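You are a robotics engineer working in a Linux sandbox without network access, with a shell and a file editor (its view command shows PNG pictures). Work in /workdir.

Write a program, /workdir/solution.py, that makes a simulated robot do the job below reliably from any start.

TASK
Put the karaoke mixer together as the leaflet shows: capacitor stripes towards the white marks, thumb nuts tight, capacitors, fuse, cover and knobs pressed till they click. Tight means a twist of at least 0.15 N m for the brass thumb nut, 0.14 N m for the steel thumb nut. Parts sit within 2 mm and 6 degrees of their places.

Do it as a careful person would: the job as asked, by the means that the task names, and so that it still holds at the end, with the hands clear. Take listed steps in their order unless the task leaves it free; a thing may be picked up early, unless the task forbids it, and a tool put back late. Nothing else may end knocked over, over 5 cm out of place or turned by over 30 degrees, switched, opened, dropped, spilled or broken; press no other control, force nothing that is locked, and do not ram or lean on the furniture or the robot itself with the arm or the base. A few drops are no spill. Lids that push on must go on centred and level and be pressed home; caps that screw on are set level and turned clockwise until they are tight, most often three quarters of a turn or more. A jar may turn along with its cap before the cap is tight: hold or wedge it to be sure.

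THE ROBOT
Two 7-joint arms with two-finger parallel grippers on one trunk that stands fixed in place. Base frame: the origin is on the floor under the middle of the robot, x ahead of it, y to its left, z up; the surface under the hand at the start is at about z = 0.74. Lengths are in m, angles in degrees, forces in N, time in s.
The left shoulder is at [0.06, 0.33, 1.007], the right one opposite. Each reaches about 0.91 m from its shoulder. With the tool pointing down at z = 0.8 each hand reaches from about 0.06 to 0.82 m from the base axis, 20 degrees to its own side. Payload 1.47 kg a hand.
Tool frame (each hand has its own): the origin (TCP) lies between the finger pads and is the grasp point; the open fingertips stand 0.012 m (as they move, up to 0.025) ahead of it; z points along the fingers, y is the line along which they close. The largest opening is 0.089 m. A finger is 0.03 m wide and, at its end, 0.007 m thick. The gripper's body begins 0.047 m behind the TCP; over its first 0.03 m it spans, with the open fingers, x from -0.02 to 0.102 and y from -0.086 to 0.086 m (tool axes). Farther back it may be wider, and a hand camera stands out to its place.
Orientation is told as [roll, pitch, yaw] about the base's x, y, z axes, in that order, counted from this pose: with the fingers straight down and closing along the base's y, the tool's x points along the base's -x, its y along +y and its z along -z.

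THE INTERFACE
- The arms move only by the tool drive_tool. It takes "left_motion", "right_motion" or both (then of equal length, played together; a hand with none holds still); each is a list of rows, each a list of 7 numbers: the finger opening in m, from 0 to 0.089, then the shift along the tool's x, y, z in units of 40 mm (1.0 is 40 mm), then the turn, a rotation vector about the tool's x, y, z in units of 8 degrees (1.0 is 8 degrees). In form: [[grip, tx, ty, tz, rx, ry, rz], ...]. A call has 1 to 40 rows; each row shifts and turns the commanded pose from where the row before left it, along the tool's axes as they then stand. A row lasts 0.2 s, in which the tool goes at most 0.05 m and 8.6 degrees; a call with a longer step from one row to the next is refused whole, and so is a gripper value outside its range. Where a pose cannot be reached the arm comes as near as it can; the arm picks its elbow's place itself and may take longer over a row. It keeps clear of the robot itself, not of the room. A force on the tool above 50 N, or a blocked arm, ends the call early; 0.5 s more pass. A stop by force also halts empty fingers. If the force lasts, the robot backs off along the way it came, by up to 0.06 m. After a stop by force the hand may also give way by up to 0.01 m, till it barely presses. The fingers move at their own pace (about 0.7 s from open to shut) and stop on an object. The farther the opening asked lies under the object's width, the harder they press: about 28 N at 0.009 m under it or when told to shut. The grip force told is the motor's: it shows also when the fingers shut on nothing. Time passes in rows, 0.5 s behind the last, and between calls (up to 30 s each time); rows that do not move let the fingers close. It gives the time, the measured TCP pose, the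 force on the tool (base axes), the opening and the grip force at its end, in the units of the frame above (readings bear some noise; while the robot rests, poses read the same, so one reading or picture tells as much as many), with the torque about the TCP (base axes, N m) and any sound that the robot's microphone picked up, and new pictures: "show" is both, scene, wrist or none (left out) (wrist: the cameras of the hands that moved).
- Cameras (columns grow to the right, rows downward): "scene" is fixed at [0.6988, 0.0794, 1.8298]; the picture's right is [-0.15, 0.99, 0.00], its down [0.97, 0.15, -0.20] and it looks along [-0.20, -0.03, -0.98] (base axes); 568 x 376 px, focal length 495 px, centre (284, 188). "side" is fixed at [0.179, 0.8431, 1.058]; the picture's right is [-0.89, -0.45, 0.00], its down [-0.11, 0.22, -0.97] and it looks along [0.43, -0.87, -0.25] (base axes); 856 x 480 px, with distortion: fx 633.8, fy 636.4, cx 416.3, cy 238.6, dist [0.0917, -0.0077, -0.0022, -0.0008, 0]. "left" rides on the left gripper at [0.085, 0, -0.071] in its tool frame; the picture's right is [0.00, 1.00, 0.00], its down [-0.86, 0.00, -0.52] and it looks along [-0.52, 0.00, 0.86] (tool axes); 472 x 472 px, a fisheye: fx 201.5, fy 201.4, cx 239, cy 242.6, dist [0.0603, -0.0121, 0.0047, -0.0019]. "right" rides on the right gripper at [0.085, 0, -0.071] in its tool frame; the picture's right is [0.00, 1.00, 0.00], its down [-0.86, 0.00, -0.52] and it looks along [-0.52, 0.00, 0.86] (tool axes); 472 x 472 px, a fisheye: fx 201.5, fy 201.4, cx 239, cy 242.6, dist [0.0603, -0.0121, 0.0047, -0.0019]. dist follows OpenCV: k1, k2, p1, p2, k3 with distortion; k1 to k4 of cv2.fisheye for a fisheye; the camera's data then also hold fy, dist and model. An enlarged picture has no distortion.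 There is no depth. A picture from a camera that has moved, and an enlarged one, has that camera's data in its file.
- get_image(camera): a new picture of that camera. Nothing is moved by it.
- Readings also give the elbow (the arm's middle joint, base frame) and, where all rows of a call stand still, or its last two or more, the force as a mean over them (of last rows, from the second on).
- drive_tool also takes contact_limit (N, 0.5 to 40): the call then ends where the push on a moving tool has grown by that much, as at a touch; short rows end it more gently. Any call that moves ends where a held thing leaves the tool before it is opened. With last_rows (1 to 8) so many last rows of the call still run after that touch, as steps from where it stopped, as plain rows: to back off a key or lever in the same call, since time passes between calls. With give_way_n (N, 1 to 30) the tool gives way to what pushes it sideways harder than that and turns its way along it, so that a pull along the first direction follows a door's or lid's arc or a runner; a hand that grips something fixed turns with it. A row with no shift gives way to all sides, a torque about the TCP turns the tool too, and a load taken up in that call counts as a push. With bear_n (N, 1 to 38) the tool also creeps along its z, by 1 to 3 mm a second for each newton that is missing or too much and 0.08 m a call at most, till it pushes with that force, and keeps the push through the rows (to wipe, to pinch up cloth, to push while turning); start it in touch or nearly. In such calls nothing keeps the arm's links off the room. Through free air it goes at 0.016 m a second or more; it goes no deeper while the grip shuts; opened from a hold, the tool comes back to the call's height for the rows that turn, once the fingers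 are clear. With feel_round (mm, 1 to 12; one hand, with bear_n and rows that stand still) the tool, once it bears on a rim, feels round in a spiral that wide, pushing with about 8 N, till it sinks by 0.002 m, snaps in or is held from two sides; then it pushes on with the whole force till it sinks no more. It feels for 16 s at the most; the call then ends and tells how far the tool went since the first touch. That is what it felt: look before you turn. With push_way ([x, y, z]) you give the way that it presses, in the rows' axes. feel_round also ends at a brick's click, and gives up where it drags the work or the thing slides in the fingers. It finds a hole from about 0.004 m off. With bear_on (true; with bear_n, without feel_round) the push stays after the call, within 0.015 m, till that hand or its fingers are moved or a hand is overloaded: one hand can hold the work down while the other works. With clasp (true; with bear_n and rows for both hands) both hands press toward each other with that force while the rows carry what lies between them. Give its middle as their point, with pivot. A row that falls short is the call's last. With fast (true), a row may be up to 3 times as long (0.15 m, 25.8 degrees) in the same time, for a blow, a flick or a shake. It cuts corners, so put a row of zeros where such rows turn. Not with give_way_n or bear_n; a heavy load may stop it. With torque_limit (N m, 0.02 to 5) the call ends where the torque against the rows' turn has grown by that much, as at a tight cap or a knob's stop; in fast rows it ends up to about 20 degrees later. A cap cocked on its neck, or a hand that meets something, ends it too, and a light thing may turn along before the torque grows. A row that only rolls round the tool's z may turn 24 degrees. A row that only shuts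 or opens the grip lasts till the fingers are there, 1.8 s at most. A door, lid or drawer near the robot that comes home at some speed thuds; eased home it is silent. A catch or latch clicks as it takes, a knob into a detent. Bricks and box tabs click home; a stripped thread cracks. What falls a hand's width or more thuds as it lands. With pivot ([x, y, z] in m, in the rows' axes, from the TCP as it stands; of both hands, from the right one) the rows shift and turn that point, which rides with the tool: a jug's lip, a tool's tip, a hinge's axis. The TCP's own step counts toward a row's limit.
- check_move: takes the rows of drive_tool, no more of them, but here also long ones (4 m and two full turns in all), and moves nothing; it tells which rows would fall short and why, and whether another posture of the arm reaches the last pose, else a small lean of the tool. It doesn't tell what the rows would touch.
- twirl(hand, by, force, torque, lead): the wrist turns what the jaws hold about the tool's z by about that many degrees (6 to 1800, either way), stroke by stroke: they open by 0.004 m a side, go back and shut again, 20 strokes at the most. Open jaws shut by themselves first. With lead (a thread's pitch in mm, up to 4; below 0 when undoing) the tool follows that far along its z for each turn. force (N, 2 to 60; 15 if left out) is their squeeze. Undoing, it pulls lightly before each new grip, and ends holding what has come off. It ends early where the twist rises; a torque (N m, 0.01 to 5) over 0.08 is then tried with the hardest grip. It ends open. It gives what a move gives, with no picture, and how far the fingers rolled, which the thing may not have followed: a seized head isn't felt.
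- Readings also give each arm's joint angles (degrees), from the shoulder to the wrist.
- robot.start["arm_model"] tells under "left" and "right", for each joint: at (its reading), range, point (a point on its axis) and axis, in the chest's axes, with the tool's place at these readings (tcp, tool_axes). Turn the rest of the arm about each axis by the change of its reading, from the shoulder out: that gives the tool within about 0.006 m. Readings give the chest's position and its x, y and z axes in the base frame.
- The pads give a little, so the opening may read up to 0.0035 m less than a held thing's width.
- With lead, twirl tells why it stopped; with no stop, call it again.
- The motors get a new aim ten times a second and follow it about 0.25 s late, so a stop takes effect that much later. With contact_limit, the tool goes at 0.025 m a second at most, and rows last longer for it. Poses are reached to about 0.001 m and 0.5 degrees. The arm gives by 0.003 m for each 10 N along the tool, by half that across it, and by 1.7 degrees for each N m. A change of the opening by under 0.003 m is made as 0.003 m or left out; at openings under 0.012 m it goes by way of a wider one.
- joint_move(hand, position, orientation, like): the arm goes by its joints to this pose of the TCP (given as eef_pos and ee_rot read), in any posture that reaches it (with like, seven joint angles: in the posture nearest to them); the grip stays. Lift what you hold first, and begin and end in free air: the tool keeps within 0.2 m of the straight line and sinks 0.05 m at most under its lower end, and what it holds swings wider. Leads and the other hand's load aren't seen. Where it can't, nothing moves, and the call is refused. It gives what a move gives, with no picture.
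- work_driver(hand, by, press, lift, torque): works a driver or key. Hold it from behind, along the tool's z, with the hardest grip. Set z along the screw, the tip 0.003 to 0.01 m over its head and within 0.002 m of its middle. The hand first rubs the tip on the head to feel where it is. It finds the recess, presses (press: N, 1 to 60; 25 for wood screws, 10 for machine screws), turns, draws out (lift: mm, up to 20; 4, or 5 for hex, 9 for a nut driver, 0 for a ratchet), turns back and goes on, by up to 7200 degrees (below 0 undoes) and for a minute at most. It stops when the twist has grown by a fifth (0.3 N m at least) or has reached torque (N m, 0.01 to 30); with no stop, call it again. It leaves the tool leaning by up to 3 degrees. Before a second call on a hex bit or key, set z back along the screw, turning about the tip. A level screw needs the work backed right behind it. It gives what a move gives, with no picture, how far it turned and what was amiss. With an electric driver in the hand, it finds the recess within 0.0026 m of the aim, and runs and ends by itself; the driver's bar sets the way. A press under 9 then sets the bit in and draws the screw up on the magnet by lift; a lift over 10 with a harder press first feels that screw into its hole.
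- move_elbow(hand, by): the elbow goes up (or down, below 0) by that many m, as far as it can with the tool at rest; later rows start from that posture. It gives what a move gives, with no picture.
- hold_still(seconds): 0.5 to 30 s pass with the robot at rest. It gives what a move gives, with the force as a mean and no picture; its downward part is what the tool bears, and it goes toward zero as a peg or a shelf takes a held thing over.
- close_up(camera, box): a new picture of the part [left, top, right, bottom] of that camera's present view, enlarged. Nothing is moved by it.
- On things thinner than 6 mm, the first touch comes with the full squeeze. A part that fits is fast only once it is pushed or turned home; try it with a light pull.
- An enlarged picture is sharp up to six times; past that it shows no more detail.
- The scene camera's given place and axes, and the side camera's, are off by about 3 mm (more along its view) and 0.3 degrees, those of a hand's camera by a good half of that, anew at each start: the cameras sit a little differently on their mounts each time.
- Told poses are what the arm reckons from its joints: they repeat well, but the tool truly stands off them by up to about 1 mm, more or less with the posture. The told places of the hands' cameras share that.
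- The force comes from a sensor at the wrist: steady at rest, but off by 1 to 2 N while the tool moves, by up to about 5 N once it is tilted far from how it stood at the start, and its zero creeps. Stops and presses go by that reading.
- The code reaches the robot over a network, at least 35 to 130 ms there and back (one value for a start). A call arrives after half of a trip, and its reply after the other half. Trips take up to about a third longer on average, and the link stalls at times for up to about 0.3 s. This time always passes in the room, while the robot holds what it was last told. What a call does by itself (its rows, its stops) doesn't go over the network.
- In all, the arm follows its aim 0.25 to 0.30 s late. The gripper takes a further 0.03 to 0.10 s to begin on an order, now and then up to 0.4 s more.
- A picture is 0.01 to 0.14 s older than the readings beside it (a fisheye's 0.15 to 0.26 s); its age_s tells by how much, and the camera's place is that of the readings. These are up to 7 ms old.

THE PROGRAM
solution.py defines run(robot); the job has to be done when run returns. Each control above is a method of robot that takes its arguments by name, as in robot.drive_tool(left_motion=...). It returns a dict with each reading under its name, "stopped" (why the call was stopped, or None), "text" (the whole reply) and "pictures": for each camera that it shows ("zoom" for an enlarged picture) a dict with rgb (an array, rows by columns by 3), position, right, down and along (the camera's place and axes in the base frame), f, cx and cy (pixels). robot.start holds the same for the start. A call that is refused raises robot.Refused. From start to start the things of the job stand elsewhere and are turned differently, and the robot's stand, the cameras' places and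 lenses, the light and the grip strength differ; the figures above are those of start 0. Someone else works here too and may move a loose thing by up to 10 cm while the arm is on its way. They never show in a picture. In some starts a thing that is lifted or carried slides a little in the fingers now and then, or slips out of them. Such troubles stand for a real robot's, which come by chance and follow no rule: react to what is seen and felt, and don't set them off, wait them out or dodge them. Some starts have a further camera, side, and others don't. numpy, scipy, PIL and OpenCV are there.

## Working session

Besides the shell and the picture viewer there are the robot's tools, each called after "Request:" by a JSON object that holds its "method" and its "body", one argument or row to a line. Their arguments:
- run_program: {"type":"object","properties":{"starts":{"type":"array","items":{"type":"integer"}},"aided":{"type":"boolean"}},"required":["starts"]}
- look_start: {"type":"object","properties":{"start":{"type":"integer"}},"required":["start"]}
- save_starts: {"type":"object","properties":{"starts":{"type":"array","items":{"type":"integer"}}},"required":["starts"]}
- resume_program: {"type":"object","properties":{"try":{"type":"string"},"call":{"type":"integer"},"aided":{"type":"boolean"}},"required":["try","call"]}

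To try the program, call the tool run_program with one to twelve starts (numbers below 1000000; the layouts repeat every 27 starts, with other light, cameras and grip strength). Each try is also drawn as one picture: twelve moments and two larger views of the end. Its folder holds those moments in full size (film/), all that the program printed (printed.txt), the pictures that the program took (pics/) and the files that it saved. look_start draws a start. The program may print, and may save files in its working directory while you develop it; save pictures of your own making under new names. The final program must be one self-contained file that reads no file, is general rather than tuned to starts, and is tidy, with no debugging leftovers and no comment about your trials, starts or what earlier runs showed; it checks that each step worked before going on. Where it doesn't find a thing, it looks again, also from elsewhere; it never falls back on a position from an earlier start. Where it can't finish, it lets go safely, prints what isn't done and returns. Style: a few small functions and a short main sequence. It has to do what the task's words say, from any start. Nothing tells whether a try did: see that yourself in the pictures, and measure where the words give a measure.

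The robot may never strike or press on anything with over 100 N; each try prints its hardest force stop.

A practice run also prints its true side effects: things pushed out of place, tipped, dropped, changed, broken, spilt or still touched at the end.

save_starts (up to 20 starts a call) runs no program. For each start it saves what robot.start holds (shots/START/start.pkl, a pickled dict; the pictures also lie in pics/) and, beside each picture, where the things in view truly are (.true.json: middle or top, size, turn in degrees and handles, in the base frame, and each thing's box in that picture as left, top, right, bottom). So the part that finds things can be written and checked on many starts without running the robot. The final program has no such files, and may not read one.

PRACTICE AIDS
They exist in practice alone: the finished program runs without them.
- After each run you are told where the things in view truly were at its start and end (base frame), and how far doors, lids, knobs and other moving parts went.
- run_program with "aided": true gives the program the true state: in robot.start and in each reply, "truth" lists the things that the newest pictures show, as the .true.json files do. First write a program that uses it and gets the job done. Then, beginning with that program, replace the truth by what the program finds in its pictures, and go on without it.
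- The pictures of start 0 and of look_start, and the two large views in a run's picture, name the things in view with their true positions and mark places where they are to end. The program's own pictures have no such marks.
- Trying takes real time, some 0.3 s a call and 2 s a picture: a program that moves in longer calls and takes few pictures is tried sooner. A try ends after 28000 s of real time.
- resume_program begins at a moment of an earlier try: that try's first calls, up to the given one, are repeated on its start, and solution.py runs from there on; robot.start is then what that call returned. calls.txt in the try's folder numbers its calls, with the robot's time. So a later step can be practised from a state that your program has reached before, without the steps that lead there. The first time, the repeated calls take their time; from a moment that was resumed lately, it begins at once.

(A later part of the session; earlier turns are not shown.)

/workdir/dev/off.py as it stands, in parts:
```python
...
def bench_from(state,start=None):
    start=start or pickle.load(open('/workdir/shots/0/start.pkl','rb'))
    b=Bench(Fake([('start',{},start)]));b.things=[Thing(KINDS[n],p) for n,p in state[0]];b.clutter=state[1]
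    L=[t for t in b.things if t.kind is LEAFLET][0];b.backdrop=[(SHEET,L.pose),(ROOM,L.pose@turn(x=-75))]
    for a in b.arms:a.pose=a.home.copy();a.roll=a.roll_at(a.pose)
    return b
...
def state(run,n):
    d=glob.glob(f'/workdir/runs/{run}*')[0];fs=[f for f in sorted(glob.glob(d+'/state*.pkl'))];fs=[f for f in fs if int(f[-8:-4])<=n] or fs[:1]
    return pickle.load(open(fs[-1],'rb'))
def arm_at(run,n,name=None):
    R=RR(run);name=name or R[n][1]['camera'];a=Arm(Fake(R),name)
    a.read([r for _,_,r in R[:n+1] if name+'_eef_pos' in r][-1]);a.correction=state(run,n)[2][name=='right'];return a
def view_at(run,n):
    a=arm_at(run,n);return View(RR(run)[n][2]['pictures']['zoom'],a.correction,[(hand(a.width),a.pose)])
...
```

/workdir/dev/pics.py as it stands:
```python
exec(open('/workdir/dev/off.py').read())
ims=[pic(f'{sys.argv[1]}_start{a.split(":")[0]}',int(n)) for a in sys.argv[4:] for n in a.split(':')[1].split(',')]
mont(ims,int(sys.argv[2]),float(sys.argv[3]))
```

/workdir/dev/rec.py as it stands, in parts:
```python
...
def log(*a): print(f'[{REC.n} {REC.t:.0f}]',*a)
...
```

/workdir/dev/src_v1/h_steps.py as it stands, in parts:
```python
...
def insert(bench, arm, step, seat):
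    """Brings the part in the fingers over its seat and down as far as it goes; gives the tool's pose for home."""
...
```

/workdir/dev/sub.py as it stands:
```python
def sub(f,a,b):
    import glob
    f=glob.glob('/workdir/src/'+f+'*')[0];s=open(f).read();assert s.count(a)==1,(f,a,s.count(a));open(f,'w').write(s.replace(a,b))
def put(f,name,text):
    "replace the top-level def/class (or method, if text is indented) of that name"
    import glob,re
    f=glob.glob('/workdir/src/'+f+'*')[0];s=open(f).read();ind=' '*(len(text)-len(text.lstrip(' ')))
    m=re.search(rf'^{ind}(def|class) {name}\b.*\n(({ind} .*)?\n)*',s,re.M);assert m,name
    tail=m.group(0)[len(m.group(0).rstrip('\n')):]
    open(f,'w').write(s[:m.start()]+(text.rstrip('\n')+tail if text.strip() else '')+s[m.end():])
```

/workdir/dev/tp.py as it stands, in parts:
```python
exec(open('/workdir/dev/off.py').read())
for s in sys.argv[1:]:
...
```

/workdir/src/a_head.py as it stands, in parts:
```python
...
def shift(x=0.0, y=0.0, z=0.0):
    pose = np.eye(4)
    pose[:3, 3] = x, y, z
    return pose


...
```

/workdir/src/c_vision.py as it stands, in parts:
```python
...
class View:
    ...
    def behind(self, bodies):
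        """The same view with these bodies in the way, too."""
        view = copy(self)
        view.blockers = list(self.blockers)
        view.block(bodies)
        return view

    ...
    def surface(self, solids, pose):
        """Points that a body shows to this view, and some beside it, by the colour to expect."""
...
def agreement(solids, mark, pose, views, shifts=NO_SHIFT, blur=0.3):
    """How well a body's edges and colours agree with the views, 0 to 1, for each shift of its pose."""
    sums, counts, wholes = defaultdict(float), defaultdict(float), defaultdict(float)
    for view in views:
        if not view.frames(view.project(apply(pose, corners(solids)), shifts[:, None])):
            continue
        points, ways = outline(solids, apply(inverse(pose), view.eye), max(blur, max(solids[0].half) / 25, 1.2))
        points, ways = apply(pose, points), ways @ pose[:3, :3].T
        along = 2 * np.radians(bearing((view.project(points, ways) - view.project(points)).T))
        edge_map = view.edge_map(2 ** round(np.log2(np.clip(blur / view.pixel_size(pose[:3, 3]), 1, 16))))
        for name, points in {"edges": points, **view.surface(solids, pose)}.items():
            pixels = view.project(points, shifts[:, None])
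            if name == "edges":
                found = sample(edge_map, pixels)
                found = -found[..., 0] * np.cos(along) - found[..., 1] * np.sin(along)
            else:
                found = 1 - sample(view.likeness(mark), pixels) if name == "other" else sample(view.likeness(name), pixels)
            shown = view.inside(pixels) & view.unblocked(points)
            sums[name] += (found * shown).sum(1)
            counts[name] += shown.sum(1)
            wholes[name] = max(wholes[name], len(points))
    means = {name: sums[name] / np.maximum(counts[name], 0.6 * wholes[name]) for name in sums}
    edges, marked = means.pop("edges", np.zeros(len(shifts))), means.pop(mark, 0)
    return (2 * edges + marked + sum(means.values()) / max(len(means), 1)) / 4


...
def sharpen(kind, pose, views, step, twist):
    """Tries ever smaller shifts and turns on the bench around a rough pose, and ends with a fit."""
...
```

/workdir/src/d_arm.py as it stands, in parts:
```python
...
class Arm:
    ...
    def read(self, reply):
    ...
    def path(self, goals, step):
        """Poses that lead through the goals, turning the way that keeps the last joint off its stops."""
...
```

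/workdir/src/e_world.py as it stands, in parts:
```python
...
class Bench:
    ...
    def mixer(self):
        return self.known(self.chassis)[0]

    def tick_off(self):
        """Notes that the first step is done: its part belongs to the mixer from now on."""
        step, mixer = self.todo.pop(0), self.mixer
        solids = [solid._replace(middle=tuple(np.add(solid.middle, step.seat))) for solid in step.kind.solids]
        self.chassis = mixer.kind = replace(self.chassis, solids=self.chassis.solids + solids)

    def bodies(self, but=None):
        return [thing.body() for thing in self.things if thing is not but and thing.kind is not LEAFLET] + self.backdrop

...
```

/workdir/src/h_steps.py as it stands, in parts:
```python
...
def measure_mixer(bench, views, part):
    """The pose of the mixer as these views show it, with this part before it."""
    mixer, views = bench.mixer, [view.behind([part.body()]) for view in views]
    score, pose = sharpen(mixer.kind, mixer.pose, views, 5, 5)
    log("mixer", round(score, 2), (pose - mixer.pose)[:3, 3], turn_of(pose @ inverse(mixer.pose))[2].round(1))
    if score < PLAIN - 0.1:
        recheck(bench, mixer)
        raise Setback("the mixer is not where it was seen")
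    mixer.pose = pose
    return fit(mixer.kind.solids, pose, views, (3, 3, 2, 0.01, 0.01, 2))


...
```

Request:
{"method": "run_program", "body": {
  "starts": [140,142,143,144,147,148,149,152,153,154,156,157],
  "aided": true
}}

```text
start 140: the program ran to its end; ended at 1110 s after 480 calls; force stops 0; side effects: none; picture: runs/021_start140/film.png
truly, at the start (base frame, m): mixer chassis middle [0.534, 0.013, 0.764], turned -89.0 degrees; ring transformer middle [0.566, 0.467, 0.752], turned 120.0 degrees; clamp disc middle [0.581, 0.355, 0.743], turned 157.0 degrees; black heat sink middle [0.526, -0.322, 0.758], turned 73.0 degrees; brown tone board middle [0.465, 0.292, 0.754], turned -90.0 degrees; radio module middle [0.655, -0.311, 0.748], turned -95.0 degrees; blue face plate middle [0.655, 0.223, 0.753], turned -92.0 degrees; brass thumb nut middle [0.588, 0.234, 0.745], turned 42.0 degrees; blue capacitor middle [0.56, -0.156, 0.756], turned -60.0 degrees; blue capacitor middle [0.423, -0.357, 0.756], turned 80.0 degrees; red fuse middle [0.472, -0.3, 0.743], turned 141.0 degrees; steel thumb nut middle [0.743, 0.286, 0.745], turned 55.0 degrees; steel thumb nut middle [0.408, 0.335, 0.745], turned -169.0 degrees; black knob middle [0.513, -0.264, 0.748], turned 44.0 degrees; black knob middle [0.478, -0.371, 0.748], turned -167.0 degrees; black knob middle [0.434, -0.064, 0.748], turned 33.0 degrees
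truly, at the end (base frame, m): mixer chassis middle [0.537, 0.013, 0.764], turned -91.0 degrees; ring transformer middle [0.572, 0.093, 0.759], turned 74.0 degrees; clamp disc middle [0.571, 0.093, 0.774], turned 157.0 degrees; black heat sink middle [0.569, -0.069, 0.769], turned 89.0 degrees; brown tone board middle [0.504, 0.013, 0.771], turned -91.0 degrees; radio module middle [0.506, 0.075, 0.766], turned -91.0 degrees; blue face plate middle [0.505, 0.014, 0.76], turned -91.0 degrees; brass thumb nut middle [0.571, 0.093, 0.783], turned -29.0 degrees; blue capacitor middle [0.57, 0.004, 0.767], turned -93.0 degrees; blue capacitor middle [0.571, 0.038, 0.767], turned -92.0 degrees; red fuse middle [0.57, -0.029, 0.764], turned 89.0 degrees; steel thumb nut middle [0.503, -0.088, 0.779], turned -95.0 degrees; steel thumb nut middle [0.506, 0.114, 0.779], turned -116.0 degrees; black knob middle [0.504, -0.023, 0.783], turned 114.0 degrees; black knob middle [0.504, 0.005, 0.783], turned 148.0 degrees; black knob middle [0.505, 0.033, 0.783], turned 59.0 degrees

start 142: the program ran to its end; ended at 1418 s after 780 calls; force stops 0; side effects: none; picture: runs/021_start142/film.png
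truly, at the start (base frame, m): mixer chassis middle [0.534, -0.123, 0.764], turned -84.0 degrees; ring transformer middle [0.533, 0.329, 0.752], turned 158.0 degrees; clamp disc middle [0.746, 0.284, 0.743], turned -176.0 degrees; black heat sink middle [0.544, -0.447, 0.758], turned -33.0 degrees; brown tone board middle [0.444, 0.155, 0.754], turned -91.0 degrees; radio module middle [0.57, -0.29, 0.748], turned 64.0 degrees; blue face plate middle [0.703, 0.167, 0.753], turned 9.0 degrees; brass thumb nut middle [0.418, -0.082, 0.745], turned 129.0 degrees; blue capacitor middle [0.478, -0.311, 0.756], turned -167.0 degrees; blue capacitor middle [0.686, -0.41, 0.756], turned -28.0 degrees; red fuse middle [0.431, -0.518, 0.743], turned 81.0 degrees; steel thumb nut middle [0.413, -0.026, 0.745], turned -162.0 degrees; steel thumb nut middle [0.51, 0.192, 0.745], turned -168.0 degrees; black knob middle [0.534, -0.39, 0.748], turned -117.0 degrees; black knob middle [0.46, -0.463, 0.748], turned -179.0 degrees; black knob middle [0.58, -0.376, 0.748], turned -149.0 degrees
truly, at the end (base frame, m): mixer chassis middle [0.535, -0.124, 0.764], turned -84.0 degrees; ring transformer middle [0.56, -0.041, 0.759], turned -156.0 degrees; clamp disc middle [0.559, -0.041, 0.774], turned 178.0 degrees; black heat sink middle [0.575, -0.203, 0.769], turned 96.0 degrees; brown tone board middle [0.501, -0.127, 0.771], turned -84.0 degrees; radio module middle [0.495, -0.065, 0.766], turned -84.0 degrees; blue face plate middle [0.502, -0.128, 0.76], turned -84.0 degrees; brass thumb nut middle [0.559, -0.04, 0.783], turned 85.0 degrees; blue capacitor middle [0.568, -0.129, 0.767], turned -85.0 degrees; blue capacitor middle [0.565, -0.095, 0.767], turned -84.0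 degrees; red fuse middle [0.571, -0.162, 0.764], turned 96.0 degrees; steel thumb nut middle [0.492, -0.027, 0.779], turned -178.0 degrees; steel thumb nut middle [0.512, -0.228, 0.779], turned -141.0 degrees; black knob middle [0.505, -0.163, 0.783], turned -108.0 degrees; black knob middle [0.499, -0.107, 0.783], turned -102.0 degrees; black knob middle [0.502, -0.135, 0.783], turned -108.0 degrees

start 143: the program ran to its end; ended at 296 s after 176 calls; force stops 0; side effects: none; picture: runs/021_start143/film.png
truly, at the start (base frame, m): mixer chassis middle [0.623, 0.038, 0.764], turned -91.0 degrees; ring transformer middle [0.662, 0.4, 0.752], turned 92.0 degrees; clamp disc middle [0.795, 0.484, 0.743], turned 167.0 degrees; black heat sink middle [0.578, -0.165, 0.758], turned 150.0 degrees; brown tone board middle [0.542, 0.308, 0.754], turned -89.0 degrees; radio module middle [0.633, -0.234, 0.748], turned -125.0 degrees; blue face plate middle [0.74, 0.185, 0.753], turned -87.0 degrees; brass thumb nut middle [0.595, 0.205, 0.745], turned 5.0 degrees; blue capacitor middle [0.598, -0.353, 0.756], turned -30.0 degrees; blue capacitor middle [0.655, -0.313, 0.756], turned 102.0 degrees; red fuse middle [0.51, 0.036, 0.743], turned 123.0 degrees; steel thumb nut middle [0.641, 0.242, 0.745], turned 144.0 degrees; steel thumb nut middle [0.805, 0.268, 0.745], turned -62.0 degrees; black knob middle [0.531, -0.35, 0.748], turned -162.0 degrees; black knob middle [0.645, -0.146, 0.748], turned -158.0 degrees; black knob middle [0.596, -0.316, 0.748], turned -2.0 degrees
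truly, at the end (base frame, m): mixer chassis middle [0.624, 0.038, 0.764], turned -91.0 degrees; ring transformer middle [0.659, 0.118, 0.759], turned 89.0 degrees; clamp disc middle [0.795, 0.484, 0.743], turned 167.0 degrees; black heat sink middle [0.578, -0.165, 0.758], turned 150.0 degrees; brown tone board middle [0.542, 0.308, 0.754], turned -89.0 degrees; radio module middle [0.633, -0.234, 0.748], turned -125.0 degrees; blue face plate middle [0.74, 0.185, 0.753], turned -87.0 degrees; brass thumb nut middle [0.595, 0.205, 0.745], turned 5.0 degrees; blue capacitor middle [0.598, -0.353, 0.756], turned -30.0 degrees; blue capacitor middle [0.655, -0.313, 0.756], turned 102.0 degrees; red fuse middle [0.51, 0.036, 0.743], turned 123.0 degrees; steel thumb nut middle [0.641, 0.242, 0.745], turned 144.0 degrees; steel thumb nut middle [0.659, 0.118, 0.777], turned 51.0 degrees; black knob middle [0.531, -0.35, 0.748], turned -162.0 degrees; black knob middle [0.645, -0.146, 0.748], turned -158.0 degrees; black knob middle [0.596, -0.316, 0.748], turned -2.0 degrees

start 144: the program ran to its end; ended at 1334 s after 606 calls; force stops 1, the hardest at 50 N; side effects: none; picture: runs/021_start144/film.png
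truly, at the start (base frame, m): mixer chassis middle [0.696, -0.031, 0.764], turned -90.0 degrees; ring transformer middle [0.696, 0.188, 0.752], turned 11.0 degrees; clamp disc middle [0.83, 0.296, 0.743], turned 124.0 degrees; black heat sink middle [0.607, -0.239, 0.758], turned -161.0 degrees; brown tone board middle [0.622, 0.264, 0.754], turned -89.0 degrees; radio module middle [0.753, -0.4, 0.748], turned 137.0 degrees; blue face plate middle [0.81, 0.12, 0.753], turned -90.0 degrees; brass thumb nut middle [0.724, 0.396, 0.745], turned 135.0 degrees; blue capacitor middle [0.65, -0.353, 0.756], turned -61.0 degrees; blue capacitor middle [0.707, -0.187, 0.756], turned 134.0 degrees; red fuse middle [0.687, -0.284, 0.743], turned 73.0 degrees; steel thumb nut middle [0.565, 0.311, 0.745], turned -128.0 degrees; steel thumb nut middle [0.732, 0.453, 0.745], turned 64.0 degrees; black knob middle [0.694, -0.236, 0.748], turned 26.0 degrees; black knob middle [0.56, 0.088, 0.748], turned 59.0 degrees; black knob middle [0.598, -0.02, 0.748], turned -98.0 degrees
truly, at the end (base frame, m): mixer chassis middle [0.689, 0.001, 0.764], turned -86.0 degrees; ring transformer middle [0.716, 0.084, 0.759], turned 76.0 degrees; clamp disc middle [0.716, 0.084, 0.774], turned 118.0 degrees; black heat sink middle [0.728, -0.078, 0.769], turned 94.0 degrees; brown tone board middle [0.656, -0.003, 0.771], turned -86.0 degrees; radio module middle [0.651, 0.059, 0.766], turned -86.0 degrees; blue face plate middle [0.656, -0.002, 0.761], turned -85.0 degrees; brass thumb nut middle [0.715, 0.084, 0.783], turned 116.0 degrees; blue capacitor middle [0.719, 0.03, 0.768], turned -85.0 degrees; blue capacitor middle [0.722, -0.005, 0.767], turned -85.0 degrees; red fuse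 middle [0.724, -0.038, 0.764], turned 95.0 degrees; steel thumb nut middle [0.642, 0.084, 0.78], turned -42.0 degrees; steel thumb nut middle [0.626, 0.245, 0.745], turned 52.0 degrees; black knob middle [0.694, -0.236, 0.748], turned 26.0 degrees; black knob middle [0.56, 0.088, 0.748], turned 59.0 degrees; black knob middle [0.598, -0.02, 0.748], turned -98.0 degrees

start 147: the program ran to its end; ended at 1170 s after 468 calls; force stops 0; side effects: none; picture: runs/021_start147/film.png
truly, at the start (base frame, m): mixer chassis middle [0.635, -0.103, 0.764], turned -96.0 degrees; ring transformer middle [0.637, 0.074, 0.752], turned 89.0 degrees; clamp disc middle [0.576, 0.203, 0.743], turned -46.0 degrees; black heat sink middle [0.738, -0.409, 0.758], turned 170.0 degrees; brown tone board middle [0.788, 0.312, 0.754], turned 92.0 degrees; radio module middle [0.519, -0.118, 0.748], turned 168.0 degrees; blue face plate middle [0.777, 0.065, 0.753], turned -90.0 degrees; brass thumb nut middle [0.63, 0.317, 0.745], turned -29.0 degrees; blue capacitor middle [0.535, -0.311, 0.756], turned 113.0 degrees; blue capacitor middle [0.661, -0.39, 0.756], turned -112.0 degrees; red fuse middle [0.734, -0.361, 0.743], turned -73.0 degrees; steel thumb nut middle [0.587, 0.147, 0.745], turned 83.0 degrees; steel thumb nut middle [0.534, 0.067, 0.745], turned -107.0 degrees; black knob middle [0.524, -0.218, 0.748], turned 120.0 degrees; black knob middle [0.59, -0.474, 0.748], turned 162.0 degrees; black knob middle [0.698, -0.296, 0.748], turned -114.0 degrees
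truly, at the end (base frame, m): mixer chassis middle [0.631, -0.103, 0.764], turned -94.0 degrees; ring transformer middle [0.67, -0.025, 0.759], turned 85.0 degrees; clamp disc middle [0.669, -0.025, 0.774], turned -66.0 degrees; black heat sink middle [0.657, -0.187, 0.769], turned -94.0 degrees; brown tone board middle [0.598, -0.101, 0.771], turned -94.0 degrees; radio module middle [0.601, -0.039, 0.766], turned -94.0 degrees; blue face plate middle [0.598, -0.101, 0.76], turned -94.0 degrees; brass thumb nut middle [0.669, -0.024, 0.783], turned -49.0 degrees; blue capacitor middle [0.663, -0.113, 0.767], turned -96.0 degrees; blue capacitor middle [0.665, -0.079, 0.767], turned -95.0 degrees; red fuse middle [0.661, -0.146, 0.764], turned 86.0 degrees; steel thumb nut middle [0.59, -0.201, 0.779], turned 54.0 degrees; steel thumb nut middle [0.605, 0.0, 0.779], turned 122.0 degrees; black knob middle [0.595, -0.137, 0.783], turned -166.0 degrees; black knob middle [0.599, -0.081, 0.783], turned 125.0 degrees; black knob middle [0.597, -0.109, 0.783], turned -38.0 degrees

start 148: the program ran to its end; ended at 1520 s after 808 calls; force stops 0; side effects: none; picture: runs/021_start148/film.png
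truly, at the start (base frame, m): mixer chassis middle [0.541, 0.006, 0.764], turned -86.0 degrees; ring transformer middle [0.751, 0.29, 0.752], turned -71.0 degrees; clamp disc middle [0.554, 0.184, 0.743], turned -176.0 degrees; black heat sink middle [0.655, -0.376, 0.758], turned 125.0 degrees; brown tone board middle [0.506, 0.337, 0.754], turned -59.0 degrees; radio module middle [0.429, -0.053, 0.748], turned -10.0 degrees; blue face plate middle [0.66, 0.12, 0.753], turned -90.0 degrees; brass thumb nut middle [0.629, 0.308, 0.745], turned 0.0 degrees; blue capacitor middle [0.578, -0.148, 0.756], turned 67.0 degrees; blue capacitor middle [0.688, -0.427, 0.756], turned 115.0 degrees; red fuse middle [0.543, -0.314, 0.743], turned 133.0 degrees; steel thumb nut middle [0.495, 0.172, 0.745], turned 56.0 degrees; steel thumb nut middle [0.421, 0.13, 0.745], turned 71.0 degrees; black knob middle [0.509, -0.188, 0.748], turned 135.0 degrees; black knob middle [0.51, -0.24, 0.748], turned -26.0 degrees; black knob middle [0.605, -0.308, 0.748], turned 101.0 degrees
truly, at the end (base frame, m): mixer chassis middle [0.541, 0.007, 0.764], turned -86.0 degrees; ring transformer middle [0.569, 0.09, 0.759], turned 38.0 degrees; clamp disc middle [0.569, 0.09, 0.774], turned -109.0 degrees; black heat sink middle [0.578, -0.072, 0.769], turned 94.0 degrees; brown tone board middle [0.507, 0.005, 0.771], turned -86.0 degrees; radio module middle [0.503, 0.066, 0.766], turned -86.0 degrees; blue face plate middle [0.508, 0.006, 0.76], turned -86.0 degrees; brass thumb nut middle [0.569, 0.09, 0.783], turned -24.0 degrees; blue capacitor middle [0.574, 0.001, 0.767], turned -85.0 degrees; blue capacitor middle [0.572, 0.035, 0.767], turned -89.0 degrees; red fuse middle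 [0.576, -0.032, 0.764], turned 94.0 degrees; steel thumb nut middle [0.501, 0.106, 0.779], turned -44.0 degrees; steel thumb nut middle [0.514, -0.096, 0.779], turned 59.0 degrees; black knob middle [0.506, 0.025, 0.783], turned 42.0 degrees; black knob middle [0.508, -0.003, 0.783], turned 56.0 degrees; black knob middle [0.509, -0.031, 0.783], turned -161.0 degrees

start 149: the program ran to its end; ended at 1285 s after 552 calls; force stops 0; side effects: none; picture: runs/021_start149/film.png
truly, at the start (base frame, m): mixer chassis middle [0.595, -0.115, 0.764], turned 110.0 degrees; ring transformer middle [0.663, 0.057, 0.752], turned -93.0 degrees; clamp disc middle [0.655, 0.165, 0.743], turned -90.0 degrees; black heat sink middle [0.713, -0.454, 0.758], turned -180.0 degrees; brown tone board middle [0.538, 0.207, 0.754], turned -93.0 degrees; radio module middle [0.57, -0.412, 0.748], turned -68.0 degrees; blue face plate middle [0.748, 0.155, 0.753], turned -83.0 degrees; brass thumb nut middle [0.84, 0.231, 0.745], turned -151.0 degrees; blue capacitor middle [0.629, -0.383, 0.756], turned -86.0 degrees; blue capacitor middle [0.608, -0.322, 0.756], turned 71.0 degrees; red fuse middle [0.698, -0.513, 0.743], turned 145.0 degrees; steel thumb nut middle [0.904, 0.194, 0.745], turned 166.0 degrees; steel thumb nut middle [0.681, 0.306, 0.745], turned -34.0 degrees; black knob middle [0.646, -0.292, 0.748], turned 89.0 degrees; black knob middle [0.511, -0.395, 0.748], turned 12.0 degrees; black knob middle [0.746, -0.021, 0.748], turned -94.0 degrees
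truly, at the end (base frame, m): mixer chassis middle [0.595, -0.117, 0.764], turned 110.0 degrees; ring transformer middle [0.592, -0.204, 0.759], turned -104.0 degrees; clamp disc middle [0.592, -0.204, 0.774], turned -114.0 degrees; black heat sink middle [0.537, -0.05, 0.769], turned -70.0 degrees; brown tone board middle [0.626, -0.105, 0.771], turned 110.0 degrees; radio module middle [0.647, -0.163, 0.766], turned 110.0 degrees; blue face plate middle [0.626, -0.106, 0.76], turned 110.0 degrees; brass thumb nut middle [0.592, -0.204, 0.783], turned 54.0 degrees; blue capacitor middle [0.573, -0.152, 0.767], turned 110.0 degrees; blue capacitor middle [0.561, -0.12, 0.767], turned 112.0 degrees; red fuse middle [0.55, -0.089, 0.764], turned -70.0 degrees; steel thumb nut middle [0.66, -0.201, 0.779], turned 11.0 degrees; steel thumb nut middle [0.592, -0.01, 0.779], turned 47.0 degrees; black knob middle [0.646, -0.292, 0.748], turned 89.0 degrees; black knob middle [0.511, -0.395, 0.748], turned 12.0 degrees; black knob middle [0.746, -0.021, 0.748], turned -94.0 degrees

start 152: the program ran to its end; ended at 733 s after 455 calls; force stops 0; side effects: none; picture: runs/021_start152/film.png
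truly, at the start (base frame, m): mixer chassis middle [0.525, -0.07, 0.764], turned -90.0 degrees; ring transformer middle [0.569, 0.102, 0.752], turned -135.0 degrees; clamp disc middle [0.415, 0.044, 0.743], turned 146.0 degrees; black heat sink middle [0.65, -0.403, 0.758], turned 96.0 degrees; brown tone board middle [0.445, 0.23, 0.754], turned -87.0 degrees; radio module middle [0.558, -0.412, 0.748], turned 117.0 degrees; blue face plate middle [0.66, 0.07, 0.753], turned -90.0 degrees; brass thumb nut middle [0.522, 0.186, 0.745], turned 155.0 degrees; blue capacitor middle [0.525, -0.255, 0.756], turned 109.0 degrees; blue capacitor middle [0.595, -0.251, 0.756], turned -25.0 degrees; red fuse middle [0.717, -0.367, 0.743], turned 141.0 degrees; steel thumb nut middle [0.56, 0.307, 0.745], turned -136.0 degrees; steel thumb nut middle [0.631, 0.262, 0.745], turned 65.0 degrees; black knob middle [0.578, -0.315, 0.748], turned 145.0 degrees; black knob middle [0.431, -0.437, 0.748], turned -3.0 degrees; black knob middle [0.418, -0.204, 0.748], turned -163.0 degrees
truly, at the end (base frame, m): mixer chassis middle [0.525, -0.071, 0.764], turned -90.0 degrees; ring transformer middle [0.558, 0.01, 0.759], turned -150.0 degrees; clamp disc middle [0.558, 0.01, 0.774], turned 114.0 degrees; black heat sink middle [0.65, -0.403, 0.758], turned 96.0 degrees; brown tone board middle [0.445, 0.23, 0.754], turned -87.0 degrees; radio module middle [0.558, -0.412, 0.748], turned 117.0 degrees; blue face plate middle [0.66, 0.07, 0.753], turned -90.0 degrees; brass thumb nut middle [0.558, 0.01, 0.783], turned 137.0 degrees; blue capacitor middle [0.558, -0.079, 0.767], turned -105.0 degrees; blue capacitor middle [0.558, -0.045, 0.767], turned -89.0 degrees; red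 fuse middle [0.717, -0.367, 0.743], turned 141.0 degrees; steel thumb nut middle [0.56, 0.307, 0.745], turned -136.0 degrees; steel thumb nut middle [0.631, 0.262, 0.745], turned 65.0 degrees; black knob middle [0.578, -0.315, 0.748], turned 145.0 degrees; black knob middle [0.431, -0.437, 0.748], turned -3.0 degrees; black knob middle [0.418, -0.204, 0.748], turned -163.0 degrees

start 153: the program ran to its end; ended at 347 s after 205 calls; force stops 0; side effects: none; picture: runs/021_start153/film.png
truly, at the start (base frame, m): mixer chassis middle [0.592, -0.038, 0.764], turned -90.0 degrees; ring transformer middle [0.543, 0.163, 0.752], turned -158.0 degrees; clamp disc middle [0.705, 0.347, 0.743], turned -97.0 degrees; black heat sink middle [0.516, -0.248, 0.758], turned 101.0 degrees; brown tone board middle [0.537, 0.337, 0.754], turned 81.0 degrees; radio module middle [0.581, -0.332, 0.748], turned -178.0 degrees; blue face plate middle [0.71, 0.07, 0.753], turned -90.0 degrees; brass thumb nut middle [0.684, 0.272, 0.745], turned 95.0 degrees; blue capacitor middle [0.689, -0.417, 0.756], turned 83.0 degrees; blue capacitor middle [0.516, -0.435, 0.756], turned -74.0 degrees; red fuse middle [0.846, -0.312, 0.743], turned 54.0 degrees; steel thumb nut middle [0.476, 0.183, 0.745], turned -92.0 degrees; steel thumb nut middle [0.474, 0.097, 0.745], turned 38.0 degrees; black knob middle [0.49, -0.062, 0.748], turned -55.0 degrees; black knob middle [0.652, -0.413, 0.748], turned -103.0 degrees; black knob middle [0.64, -0.196, 0.748], turned 65.0 degrees
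truly, at the end (base frame, m): mixer chassis middle [0.593, -0.038, 0.764], turned -90.0 degrees; ring transformer middle [0.626, 0.043, 0.759], turned -171.0 degrees; clamp disc middle [0.705, 0.347, 0.743], turned -97.0 degrees; black heat sink middle [0.516, -0.248, 0.758], turned 101.0 degrees; brown tone board middle [0.537, 0.337, 0.754], turned 81.0 degrees; radio module middle [0.581, -0.332, 0.748], turned -178.0 degrees; blue face plate middle [0.71, 0.07, 0.753], turned -90.0 degrees; brass thumb nut middle [0.684, 0.272, 0.745], turned 95.0 degrees; blue capacitor middle [0.689, -0.417, 0.756], turned 83.0 degrees; blue capacitor middle [0.516, -0.435, 0.756], turned -74.0 degrees; red fuse middle [0.846, -0.312, 0.743], turned 54.0 degrees; steel thumb nut middle [0.476, 0.183, 0.745], turned -92.0 degrees; steel thumb nut middle [0.625, 0.043, 0.777], turned -173.0 degrees; black knob middle [0.49, -0.062, 0.748], turned -55.0 degrees; black knob middle [0.652, -0.413, 0.748], turned -103.0 degrees; black knob middle [0.64, -0.196, 0.748], turned 65.0 degrees

start 154: the program ran to its end; ended at 976 s after 500 calls; force stops 0; side effects: none; picture: runs/021_start154/film.png
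truly, at the start (base frame, m): mixer chassis middle [0.575, -0.07, 0.764], turned -90.0 degrees; ring transformer middle [0.782, 0.241, 0.752], turned 168.0 degrees; clamp disc middle [0.612, 0.136, 0.743], turned 10.0 degrees; black heat sink middle [0.526, -0.272, 0.758], turned -146.0 degrees; brown tone board middle [0.523, 0.208, 0.754], turned -88.0 degrees; radio module middle [0.614, -0.276, 0.748], turned 74.0 degrees; blue face plate middle [0.71, 0.07, 0.753], turned -90.0 degrees; brass thumb nut middle [0.478, 0.045, 0.745], turned -160.0 degrees; blue capacitor middle [0.664, -0.379, 0.756], turned 16.0 degrees; blue capacitor middle [0.604, -0.473, 0.756], turned -165.0 degrees; red fuse middle [0.662, -0.121, 0.743], turned -18.0 degrees; steel thumb nut middle [0.453, 0.179, 0.745], turned -14.0 degrees; steel thumb nut middle [0.673, 0.243, 0.745], turned 126.0 degrees; black knob middle [0.603, 0.087, 0.748], turned -168.0 degrees; black knob middle [0.769, -0.376, 0.748], turned 28.0 degrees; black knob middle [0.6, -0.402, 0.748], turned 90.0 degrees
truly, at the end (base frame, m): mixer chassis middle [0.575, -0.07, 0.764], turned -90.0 degrees; ring transformer middle [0.609, 0.011, 0.759], turned 123.0 degrees; clamp disc middle [0.609, 0.011, 0.774], turned 10.0 degrees; black heat sink middle [0.526, -0.272, 0.758], turned -146.0 degrees; brown tone board middle [0.523, 0.208, 0.754], turned -88.0 degrees; radio module middle [0.614, -0.276, 0.748], turned 74.0 degrees; blue face plate middle [0.71, 0.07, 0.753], turned -90.0 degrees; brass thumb nut middle [0.608, 0.011, 0.783], turned -136.0 degrees; blue capacitor middle [0.607, -0.077, 0.767], turned -89.0 degrees; blue capacitor middle [0.608, -0.044, 0.767], turned -90.0 degrees;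 red fuse middle [0.548, 0.085, 0.743], turned -3.0 degrees; steel thumb nut middle [0.453, 0.179, 0.745], turned -14.0 degrees; steel thumb nut middle [0.673, 0.243, 0.745], turned 126.0 degrees; black knob middle [0.603, 0.087, 0.748], turned -168.0 degrees; black knob middle [0.769, -0.376, 0.748], turned 28.0 degrees; black knob middle [0.6, -0.402, 0.748], turned 90.0 degrees

start 156: the program ran to its end; ended at 850 s after 526 calls; force stops 0; side effects: none; picture: runs/021_start156/film.png
truly, at the start (base frame, m): mixer chassis middle [0.686, -0.136, 0.764], turned -91.0 degrees; ring transformer middle [0.709, 0.067, 0.752], turned 178.0 degrees; clamp disc middle [0.725, 0.235, 0.743], turned -115.0 degrees; black heat sink middle [0.708, -0.356, 0.758], turned 1.0 degrees; brown tone board middle [0.584, 0.172, 0.754], turned -93.0 degrees; radio module middle [0.581, -0.14, 0.748], turned -66.0 degrees; blue face plate middle [0.804, -0.012, 0.753], turned -88.0 degrees; brass thumb nut middle [0.905, 0.166, 0.745], turned 14.0 degrees; blue capacitor middle [0.635, -0.355, 0.756], turned -165.0 degrees; blue capacitor middle [0.875, -0.384, 0.756], turned 72.0 degrees; red fuse middle [0.749, -0.402, 0.743], turned 19.0 degrees; steel thumb nut middle [0.754, 0.142, 0.745], turned -61.0 degrees; steel thumb nut middle [0.733, 0.297, 0.745], turned -1.0 degrees; black knob middle [0.636, -0.29, 0.748], turned -109.0 degrees; black knob middle [0.567, -0.355, 0.748], turned -85.0 degrees; black knob middle [0.716, -0.294, 0.748], turned 122.0 degrees
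truly, at the end (base frame, m): mixer chassis middle [0.68, -0.143, 0.764], turned -84.0 degrees; ring transformer middle [0.704, -0.059, 0.759], turned 154.0 degrees; clamp disc middle [0.704, -0.059, 0.774], turned -109.0 degrees; black heat sink middle [0.708, -0.356, 0.758], turned 1.0 degrees; brown tone board middle [0.584, 0.172, 0.754], turned -93.0 degrees; radio module middle [0.581, -0.14, 0.748], turned -66.0 degrees; blue face plate middle [0.804, -0.012, 0.753], turned -88.0 degrees; brass thumb nut middle [0.703, -0.059, 0.783], turned -170.0 degrees; blue capacitor middle [0.71, -0.114, 0.767], turned -83.0 degrees; blue capacitor middle [0.713, -0.148, 0.767], turned -92.0 degrees; red fuse middle [0.749, -0.402, 0.743], turned 19.0 degrees; steel thumb nut middle [0.754, 0.142, 0.745], turned -61.0 degrees; steel thumb nut middle [0.733, 0.297, 0.745], turned -1.0 degrees; black knob middle [0.636, -0.29, 0.748], turned -109.0 degrees; black knob middle [0.567, -0.355, 0.748], turned -85.0 degrees; black knob middle [0.716, -0.294, 0.748], turned 122.0 degrees

start 157: the program ran to its end; ended at 1289 s after 530 calls; force stops 1, the hardest at 50 N; side effects: none; picture: runs/021_start157/film.png
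truly, at the start (base frame, m): mixer chassis middle [0.683, 0.048, 0.764], turned -90.0 degrees; ring transformer middle [0.872, 0.343, 0.752], turned 147.0 degrees; clamp disc middle [0.566, 0.125, 0.743], turned 16.0 degrees; black heat sink middle [0.854, -0.346, 0.758], turned 104.0 degrees; brown tone board middle [0.621, 0.294, 0.754], turned -90.0 degrees; radio module middle [0.716, -0.188, 0.748], turned 7.0 degrees; blue face plate middle [0.81, 0.145, 0.753], turned -91.0 degrees; brass thumb nut middle [0.678, 0.468, 0.745], turned 136.0 degrees; blue capacitor middle [0.661, -0.23, 0.756], turned 115.0 degrees; blue capacitor middle [0.586, -0.313, 0.756], turned 90.0 degrees; red fuse middle [0.566, 0.061, 0.743], turned -80.0 degrees; steel thumb nut middle [0.767, 0.36, 0.745], turned -57.0 degrees; steel thumb nut middle [0.555, 0.338, 0.745], turned 154.0 degrees; black knob middle [0.573, -0.045, 0.748], turned -62.0 degrees; black knob middle [0.75, -0.108, 0.748], turned -180.0 degrees; black knob middle [0.763, -0.355, 0.748], turned 40.0 degrees
truly, at the end (base frame, m): mixer chassis middle [0.682, 0.049, 0.764], turned -90.0 degrees; ring transformer middle [0.715, 0.129, 0.759], turned 119.0 degrees; clamp disc middle [0.715, 0.13, 0.774], turned 48.0 degrees; black heat sink middle [0.716, -0.033, 0.769], turned 90.0 degrees; brown tone board middle [0.649, 0.048, 0.771], turned -90.0 degrees; radio module middle [0.649, 0.109, 0.766], turned -90.0 degrees; blue face plate middle [0.65, 0.048, 0.76], turned -90.0 degrees; brass thumb nut middle [0.715, 0.13, 0.783], turned 117.0 degrees; blue capacitor middle [0.715, 0.075, 0.767], turned -90.0 degrees; blue capacitor middle [0.715, 0.041, 0.767], turned -88.0 degrees; red fuse middle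 [0.715, 0.008, 0.764], turned 89.0 degrees; steel thumb nut middle [0.649, 0.149, 0.779], turned -100.0 degrees; steel thumb nut middle [0.65, -0.053, 0.779], turned 147.0 degrees; black knob middle [0.649, 0.068, 0.783], turned -29.0 degrees; black knob middle [0.649, 0.012, 0.783], turned -107.0 degrees; black knob middle [0.649, 0.04, 0.783], turned -166.0 degrees
```

```bash
cd /workdir; cat > dev/sum.sh <<'X'
for d in /workdir/runs/$1*; do echo "## ${d##*start}"; grep -h "SETBACK\|END\|top press\|missing \['\|Error\|Cannot\|thud\|crack\|pull\|force\b" $d/log.txt | cut -c1-110; done
X
sh dev/sum.sh 021
```

```text
## 140
[49 89] missing ['fuse'] 
[216 469] top press 1 0.3998759651774435
[480 1110] END 0
## 142
[54 118] SETBACK the transformer is not where it was seen
[454 1074] SETBACK the mixer is not where it was seen
[508 1136] SETBACK no chassis is to be seen
[562 1191] SETBACK no chassis is to be seen
[615 1246] SETBACK no chassis is to be seen
[671 1304] SETBACK no chassis is to be seen
[725 1360] SETBACK no chassis is to be seen
[778 1414] SETBACK no chassis is to be seen
Cannot go on: no chassis is to be seen
[780 1418] END 1
## 143
[90 170] SETBACK the mixer is not where it was seen
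[106 199] SETBACK it has slid in the fingers
[142 252] SETBACK it is not to be seen at its seat
[174 290] SETBACK the clamp disc is not where it was seen
[174 290] SETBACK no hand can get at it
[174 290] SETBACK no hand can get at it
[174 290] SETBACK no hand can get at it
Cannot go on: no hand can get at it
[176 296] END 16
## 144
[55 122] pull [-14.  42.   0.] 4.304629676659877
[70 142] SETBACK the chassis is not where it was seen
[75 154] pull [-14.  42.   0.] 3.125567028210588
[90 175] SETBACK the chassis is not where it was seen
[238 561]    > drive_tool stopped in row 5 (right hand): the force on the tool passed its limit at 50 N (the r
[238 561] SETBACK the right hand did not get to its place
[246 570] SETBACK the right hand did not get to its place
[254 580] SETBACK the right hand did not get to its place
[262 591] SETBACK the right hand did not get to its place
[303 657] SETBACK the fingers did not close on it
[313 670] SETBACK the heat sink is not where it was seen
[439 1019] SETBACK it does not get tight
[463 1062] SETBACK it does not go into its seat
[490 1111] SETBACK it does not go into its seat
[517 1161] SETBACK it does not go into its seat
[544 1220] SETBACK it does not go into its seat
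[572 1269] SETBACK it does not go into its seat
[599 1320] SETBACK it does not go into its seat
Cannot go on: it does not go into its seat
[606 1334] END 7
## 147
[468 1170] END 0
## 148
[48 87] missing ['steel thumb nut'] 
[74 140] SETBACK the clamp disc left the fingers
[480 1079] SETBACK the mixer is not where it was seen
[532 1146] SETBACK no chassis is to be seen
[587 1218] SETBACK no chassis is to be seen
[641 1291] SETBACK no chassis is to be seen
[696 1364] SETBACK no chassis is to be seen
[751 1436] SETBACK no chassis is to be seen
[805 1505] SETBACK no chassis is to be seen
Cannot go on: no chassis is to be seen
[808 1520] END 1
## 149
[112 215] SETBACK the brass thumb nut left the fingers
[231 547] SETBACK it has slid in the fingers
[247 571] SETBACK it has slid in the fingers
[418 1126] SETBACK the mixer is not where it was seen
[451 1169] SETBACK the fingers did not close on it
[462 1182] SETBACK the steel thumb nut is not where it was seen
[497 1224] SETBACK the steel thumb nut is not where it was seen
[549 1277] SETBACK no hand can get at it
[549 1277] SETBACK no hand can get at it
[549 1277] SETBACK no hand can get at it
Cannot go on: no hand can get at it
[552 1285] END 6
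## 152
[163 398] SETBACK it is not to be seen at its seat
[197 443] SETBACK the capacitor is not where it was seen
[232 488] SETBACK the capacitor is not where it was seen
[287 545] SETBACK no capacitor is to be seen
[342 604] SETBACK no capacitor is to be seen
[397 665] SETBACK no capacitor is to be seen
[452 726] SETBACK no capacitor is to be seen
Cannot go on: no capacitor is to be seen
[455 733] END 13
## 153
[86 163] SETBACK it has slid in the fingers
[103 189] SETBACK it has slid in the fingers
[119 214] SETBACK it has slid in the fingers
[155 273] SETBACK it is not to be seen at its seat
[186 312] SETBACK the fingers met something on the way down
[193 324] SETBACK the fingers met something on the way down
[200 335] SETBACK the fingers met something on the way down
Cannot go on: the fingers met something on the way down
[205 347] END 16
## 154
[122 353] SETBACK the capacitor is not where it was seen
[195 470] SETBACK the mixer is not where it was seen
[221 517] SETBACK the mixer is not where it was seen
[281 601] SETBACK no chassis is to be seen
[335 689] SETBACK no chassis is to be seen
[388 776] SETBACK no chassis is to be seen
[443 864] SETBACK no chassis is to be seen
[497 955] SETBACK no chassis is to be seen
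Cannot go on: no chassis is to be seen
[500 976] END 12
## 156
[55 124] pull [-7. -7.  0.] 5.393282976401546
[200 498] SETBACK it is not to be seen at its seat
[252 553] SETBACK no capacitor is to be seen
[306 611] SETBACK no capacitor is to be seen
[360 668] SETBACK no capacitor is to be seen
[415 727] SETBACK no capacitor is to be seen
[469 786] SETBACK no capacitor is to be seen
[524 844] SETBACK no capacitor is to be seen
Cannot go on: no capacitor is to be seen
[526 850] END 13
## 157
[216 543]    > drive_tool heard: snap|stopped in row 8 (right hand): the force on the tool passed its limit at
[356 875] SETBACK the fingers did not close on it
[364 890] SETBACK the steel thumb nut is not where it was seen
[493 1220] SETBACK the fingers met something on the way down
[502 1235] SETBACK the fingers met something on the way down
[510 1248] SETBACK the fingers met something on the way down
[518 1262] SETBACK the fingers met something on the way down
[526 1275] SETBACK the fingers met something on the way down
[528 1278] SETBACK no hand can get at it
[528 1278] SETBACK no hand can get at it
Cannot go on: no hand can get at it
[530 1289] END 1
```

```bash
cd /workdir && for s in 142 148 143 149 154 144; do grep -h "mixer 0\.[0-3]\|mixer -\|inspect chassis" runs/021_start$s/log.txt | sed "s/^/$s /" | cut -c1-80; done; python3 dev/pics.py 021 4 0.75 142:448 148:473 143:83 149:411 154:188 144:66 2>&1 | tail -1
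```

```text
142 [450 1069] mixer 0.3 [-0.3  0.7 -0. ] 0.0
148 [475 1071] mixer 0.29 [ 0.5  0.9 -0. ] 0.1
143 [83 159] mixer 0.1 [0.2 2.7 0. ] -1.7
149 [395 958] mixer 0.35 [0.5 0.  0. ] -0.1
149 [412 1117] mixer 0.31 [0.2 0.4 0. ] -0.0
154 [189 458] mixer 0.15 [ 0.7 -1.8  0. ] -3.6
154 [214 503] mixer 0.2 [ 0.9 -1.5  0. ] 0.3
144 [55 122] inspect chassis 0.63 [-0.7 -0.4  0. ] 0.1
144 [65 133] inspect chassis 0.29 [ 6.1  2.6 -0. ] -2.2
144 [75 154] inspect chassis 0.64 [-0.4 -0.3  0. ] 0.0
144 [85 166] inspect chassis 0.35 [ 5.9 -2.2 -0. ] -3.9
KeyError: 'zoom'
```

```bash
cd /workdir && python3 dev/pics.py 021 4 0.75 142:450 148:475 143:83 149:412 154:189,214 144:65,64
```

```text
(no output)
```

View /workdir/pics/m.png

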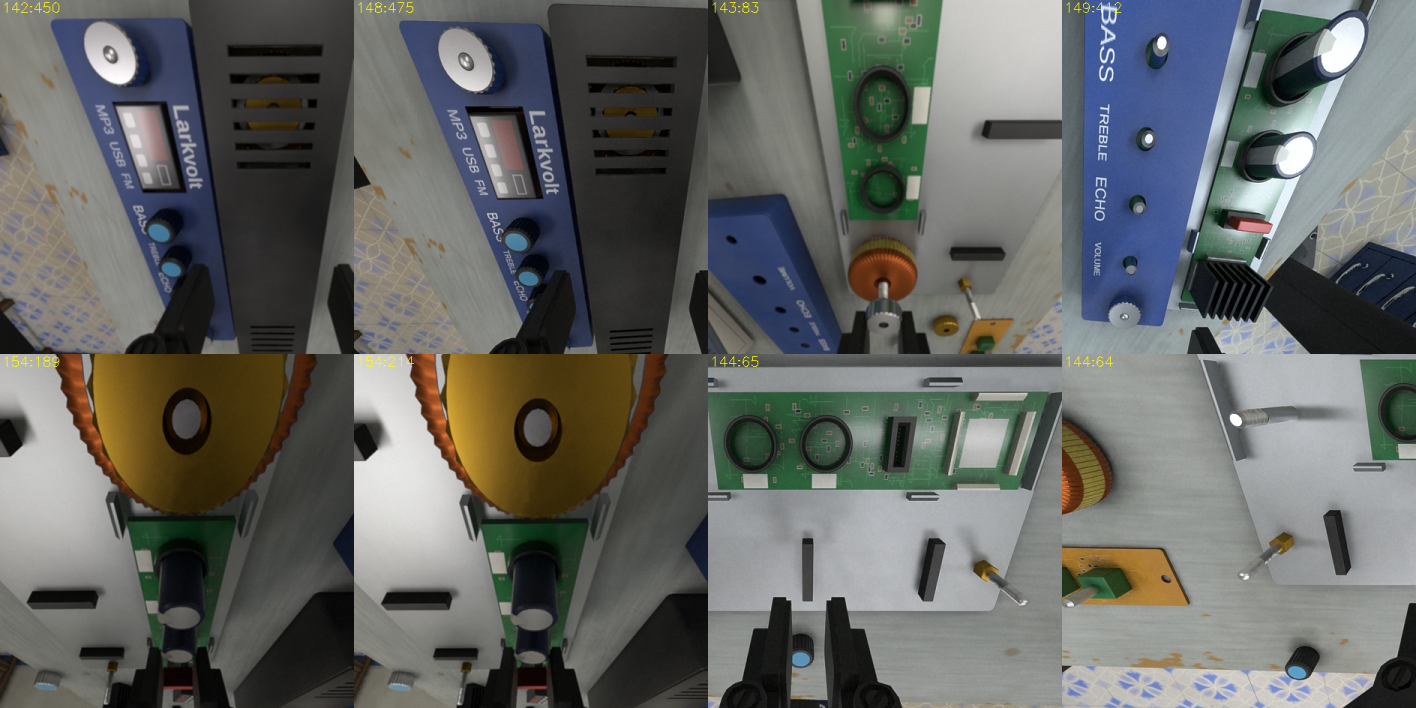

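```bash
cd /workdir && python3 - <<'X'
import sys;sys.path.insert(0,'dev')
from sub import *
sub('c','''    """How well a body's edges and colours agree with the views, 0 to 1, for each shift of its pose."""''','''    """How well a body's edges and colours agree with the views, 0 to 1, for each shift of its pose.

    Without a colour to mark it only the edges count, and a fair number of them will do for the whole."""''')
sub('c','{"edges": points, **view.surface(solids, pose)}.items()','{"edges": points, **(view.surface(solids, pose) if mark else {})}.items()')
sub('c','wholes[name] = max(wholes[name], len(points))','wholes[name] = max(wholes[name], len(points)) if mark else 120')
sub('c','''max(len(means), 1)) / 4
''','''max(len(means), 1)) / 4 if mark else edges
''')
sub('h','sharpen(mixer.kind, mixer.pose, views, 5, 5)','sharpen(replace(mixer.kind, mark=None), mixer.pose, views, 5, 5)')
X
cat >> dev/off.py <<'X'
import re
def events(run,key):
    "(call number, step name, line) of the log lines that begin with key"
    k=None
    for l in open(glob.glob(f'/workdir/runs/{run}*/log.txt')[0]):
        if '=====' in l:k=l.split('=====')[1].strip()
        if l.startswith('[') and l.split('] ',1)[1].startswith(key): yield int(l[1:].split()[0]),k,l.split('] ',1)[1].strip()
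def runs(*ps): return [d.split('/')[-1] for p in ps for d in sorted(glob.glob(f'/workdir/runs/{p}*'))]
def bench_at(run,n):
    st=state(run,n);b=bench_from(st)
    while len(b.todo)>st[3]:b.tick_off()
    return b
def truth_at(run,n,name):
    for _,_,r in RR(run)[n::-1]:
        T=[t for t in r.get('truth') or [] if name in t['name']]
        if T:return T
RR=functools.lru_cache(2)(recs)
X
cat > /tmp/m.py <<'X'
exec(open('/workdir/dev/off.py').read())
rng=np.random.default_rng(0);A=[];B=[]
for run in runs('021')[int(sys.argv[1])::2]:
    for n,k,l in events(run,'mixer'):
        old=float(l.split()[1])
        if old>0.5 and rng.random()>0.12: continue
        b=bench_at(run,n);st=b.todo[0];m=3 if st.kind.solids[0].half[0]>50 else 2;a=arm_at(run,n)
        P=b.mixer.pose@shift(*st.seat)
        if a.width<64:P=shift(-90*(st.kind.spans[1]>50),0,st.entry-st.seat[2]+8)@P
        vs=[view_at(run,i).behind(b.bodies(b.mixer)+[(st.kind.solids,P)]) for i in range(n-m+1,n+1)];K=replace(b.chassis,mark=None)
        s,p=sharpen(K,b.mixer.pose,vs,5,5);an=rng.random()*7;s2=sharpen(K,shift(*rng.uniform(25,90)*np.array([np.cos(an),np.sin(an)]))@b.mixer.pose,vs,5,5)[0]
        A.append(s);B.append(s2)
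        if s<.55 or old<.36 or s2>.4:print(run[-3:],n,k,old,round(s,2),round(s2,2),p[:2,3]-np.multiply(truth_at(run,n,'chassis')[0]['centre'][:2],1e3))
print(len(A),np.quantile(A,[0,.1,.5]),np.quantile(B,[.5,.9,1]))
X
(python3 /tmp/m.py 0 > /tmp/a.txt 2>&1 &  python3 /tmp/m.py 1 > /tmp/b.txt 2>&1; wait); cat /tmp/a.txt /tmp/b.txt
```

```text
140 88 clamp disc 0.58 0.53 0.09 [0.66 0.89]
140 167 capacitor 0.64 0.55 0.1 [ 0.59 -0.1 ]
140 275 radio module 0.54 0.48 0.06 [ 0.98 -0.36]
140 478 cover 0.34 0.63 0.07 [1.31 0.03]
143 83 clamp disc 0.1 0.49 0.07 [-0.57  0.06]
143 122 clamp disc 0.5 0.52 0.07 [-0.39 -0.39]
143 142 clamp disc 0.58 0.49 0.11 [-0.6  -0.48]
147 140 capacitor 0.66 0.54 0.02 [-0.98 -0.83]
147 207 heat sink 0.34 0.57 0.07 [-1.68 -0.67]
147 342 steel thumb nut 0.5 0.39 0.05 [-1.3  -0.58]
147 420 black knob 0.68 0.48 0.06 [-1.02 -0.58]
Traceback (most recent call last):
  File "/tmp/m.py", line 10, in <module>
    vs=[view_at(run,i).behind(b.bodies(b.mixer)+[(st.kind.solids,P)]) for i in range(n-m+1,n+1)];K=replace(b.chassis,mark=None)
        ~~~~~~~^^^^^^^
  File "<string>", line 70, in view_at
  File "<string>", line 67, in arm_at
KeyError: 'camera'
142 92 clamp disc 0.6 0.51 0.14 [ 0.15 -0.58]
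142 171 capacitor 0.67 0.54 0.09 [-1.43 -1.37]
142 237 tone board 0.65 0.48 0.11 [-1.82 -0.68]
142 321 steel thumb nut 0.5 0.49 0.09 [-1.02 -0.91]
142 338 steel thumb nut 0.47 0.44 0.07 [-1.18 -0.92]
142 450 cover 0.3 0.53 0.1 [-1.29 -0.64]
144 150 brass thumb nut 0.59 0.51 0.08 [-0.83  0.97]
144 199 capacitor 0.65 0.54 0.06 [0.01 1.  ]
144 297 fuse 0.59 0.44 0.1 [-1.65  0.97]
144 325 heat sink 0.65 0.46 0.01 [-1.4   0.59]
144 370 radio module 0.44 0.5 0.1 [-1.26  0.66]
144 561 steel thumb nut 0.43 0.4 0.16 [0.27 0.26]
148 146 capacitor 0.64 0.52 0.0 [0.02 0.69]
148 167 capacitor 0.65 0.52 0.23 [0.2  0.68]
148 346 steel thumb nut 0.49 0.46 0.1 [0.5  1.49]
148 386 silver knob 0.61 0.48 0.21 [-0.32  0.99]
148 430 black knob 0.64 0.41 0.05 [-0.46  1.03]
148 475 cover 0.29 0.46 0.11 [0.07 1.72]
154 189 fuse 0.15 0.41 0.09 [-0.34 -0.6 ]
154 214 fuse 0.2 0.43 0.04 [-0.26 -0.86]
157 72 transformer 0.62 0.55 0.08 [-0.22 -0.36]
23 [0.4  0.42 0.49] [0.09 0.16 0.23]
```

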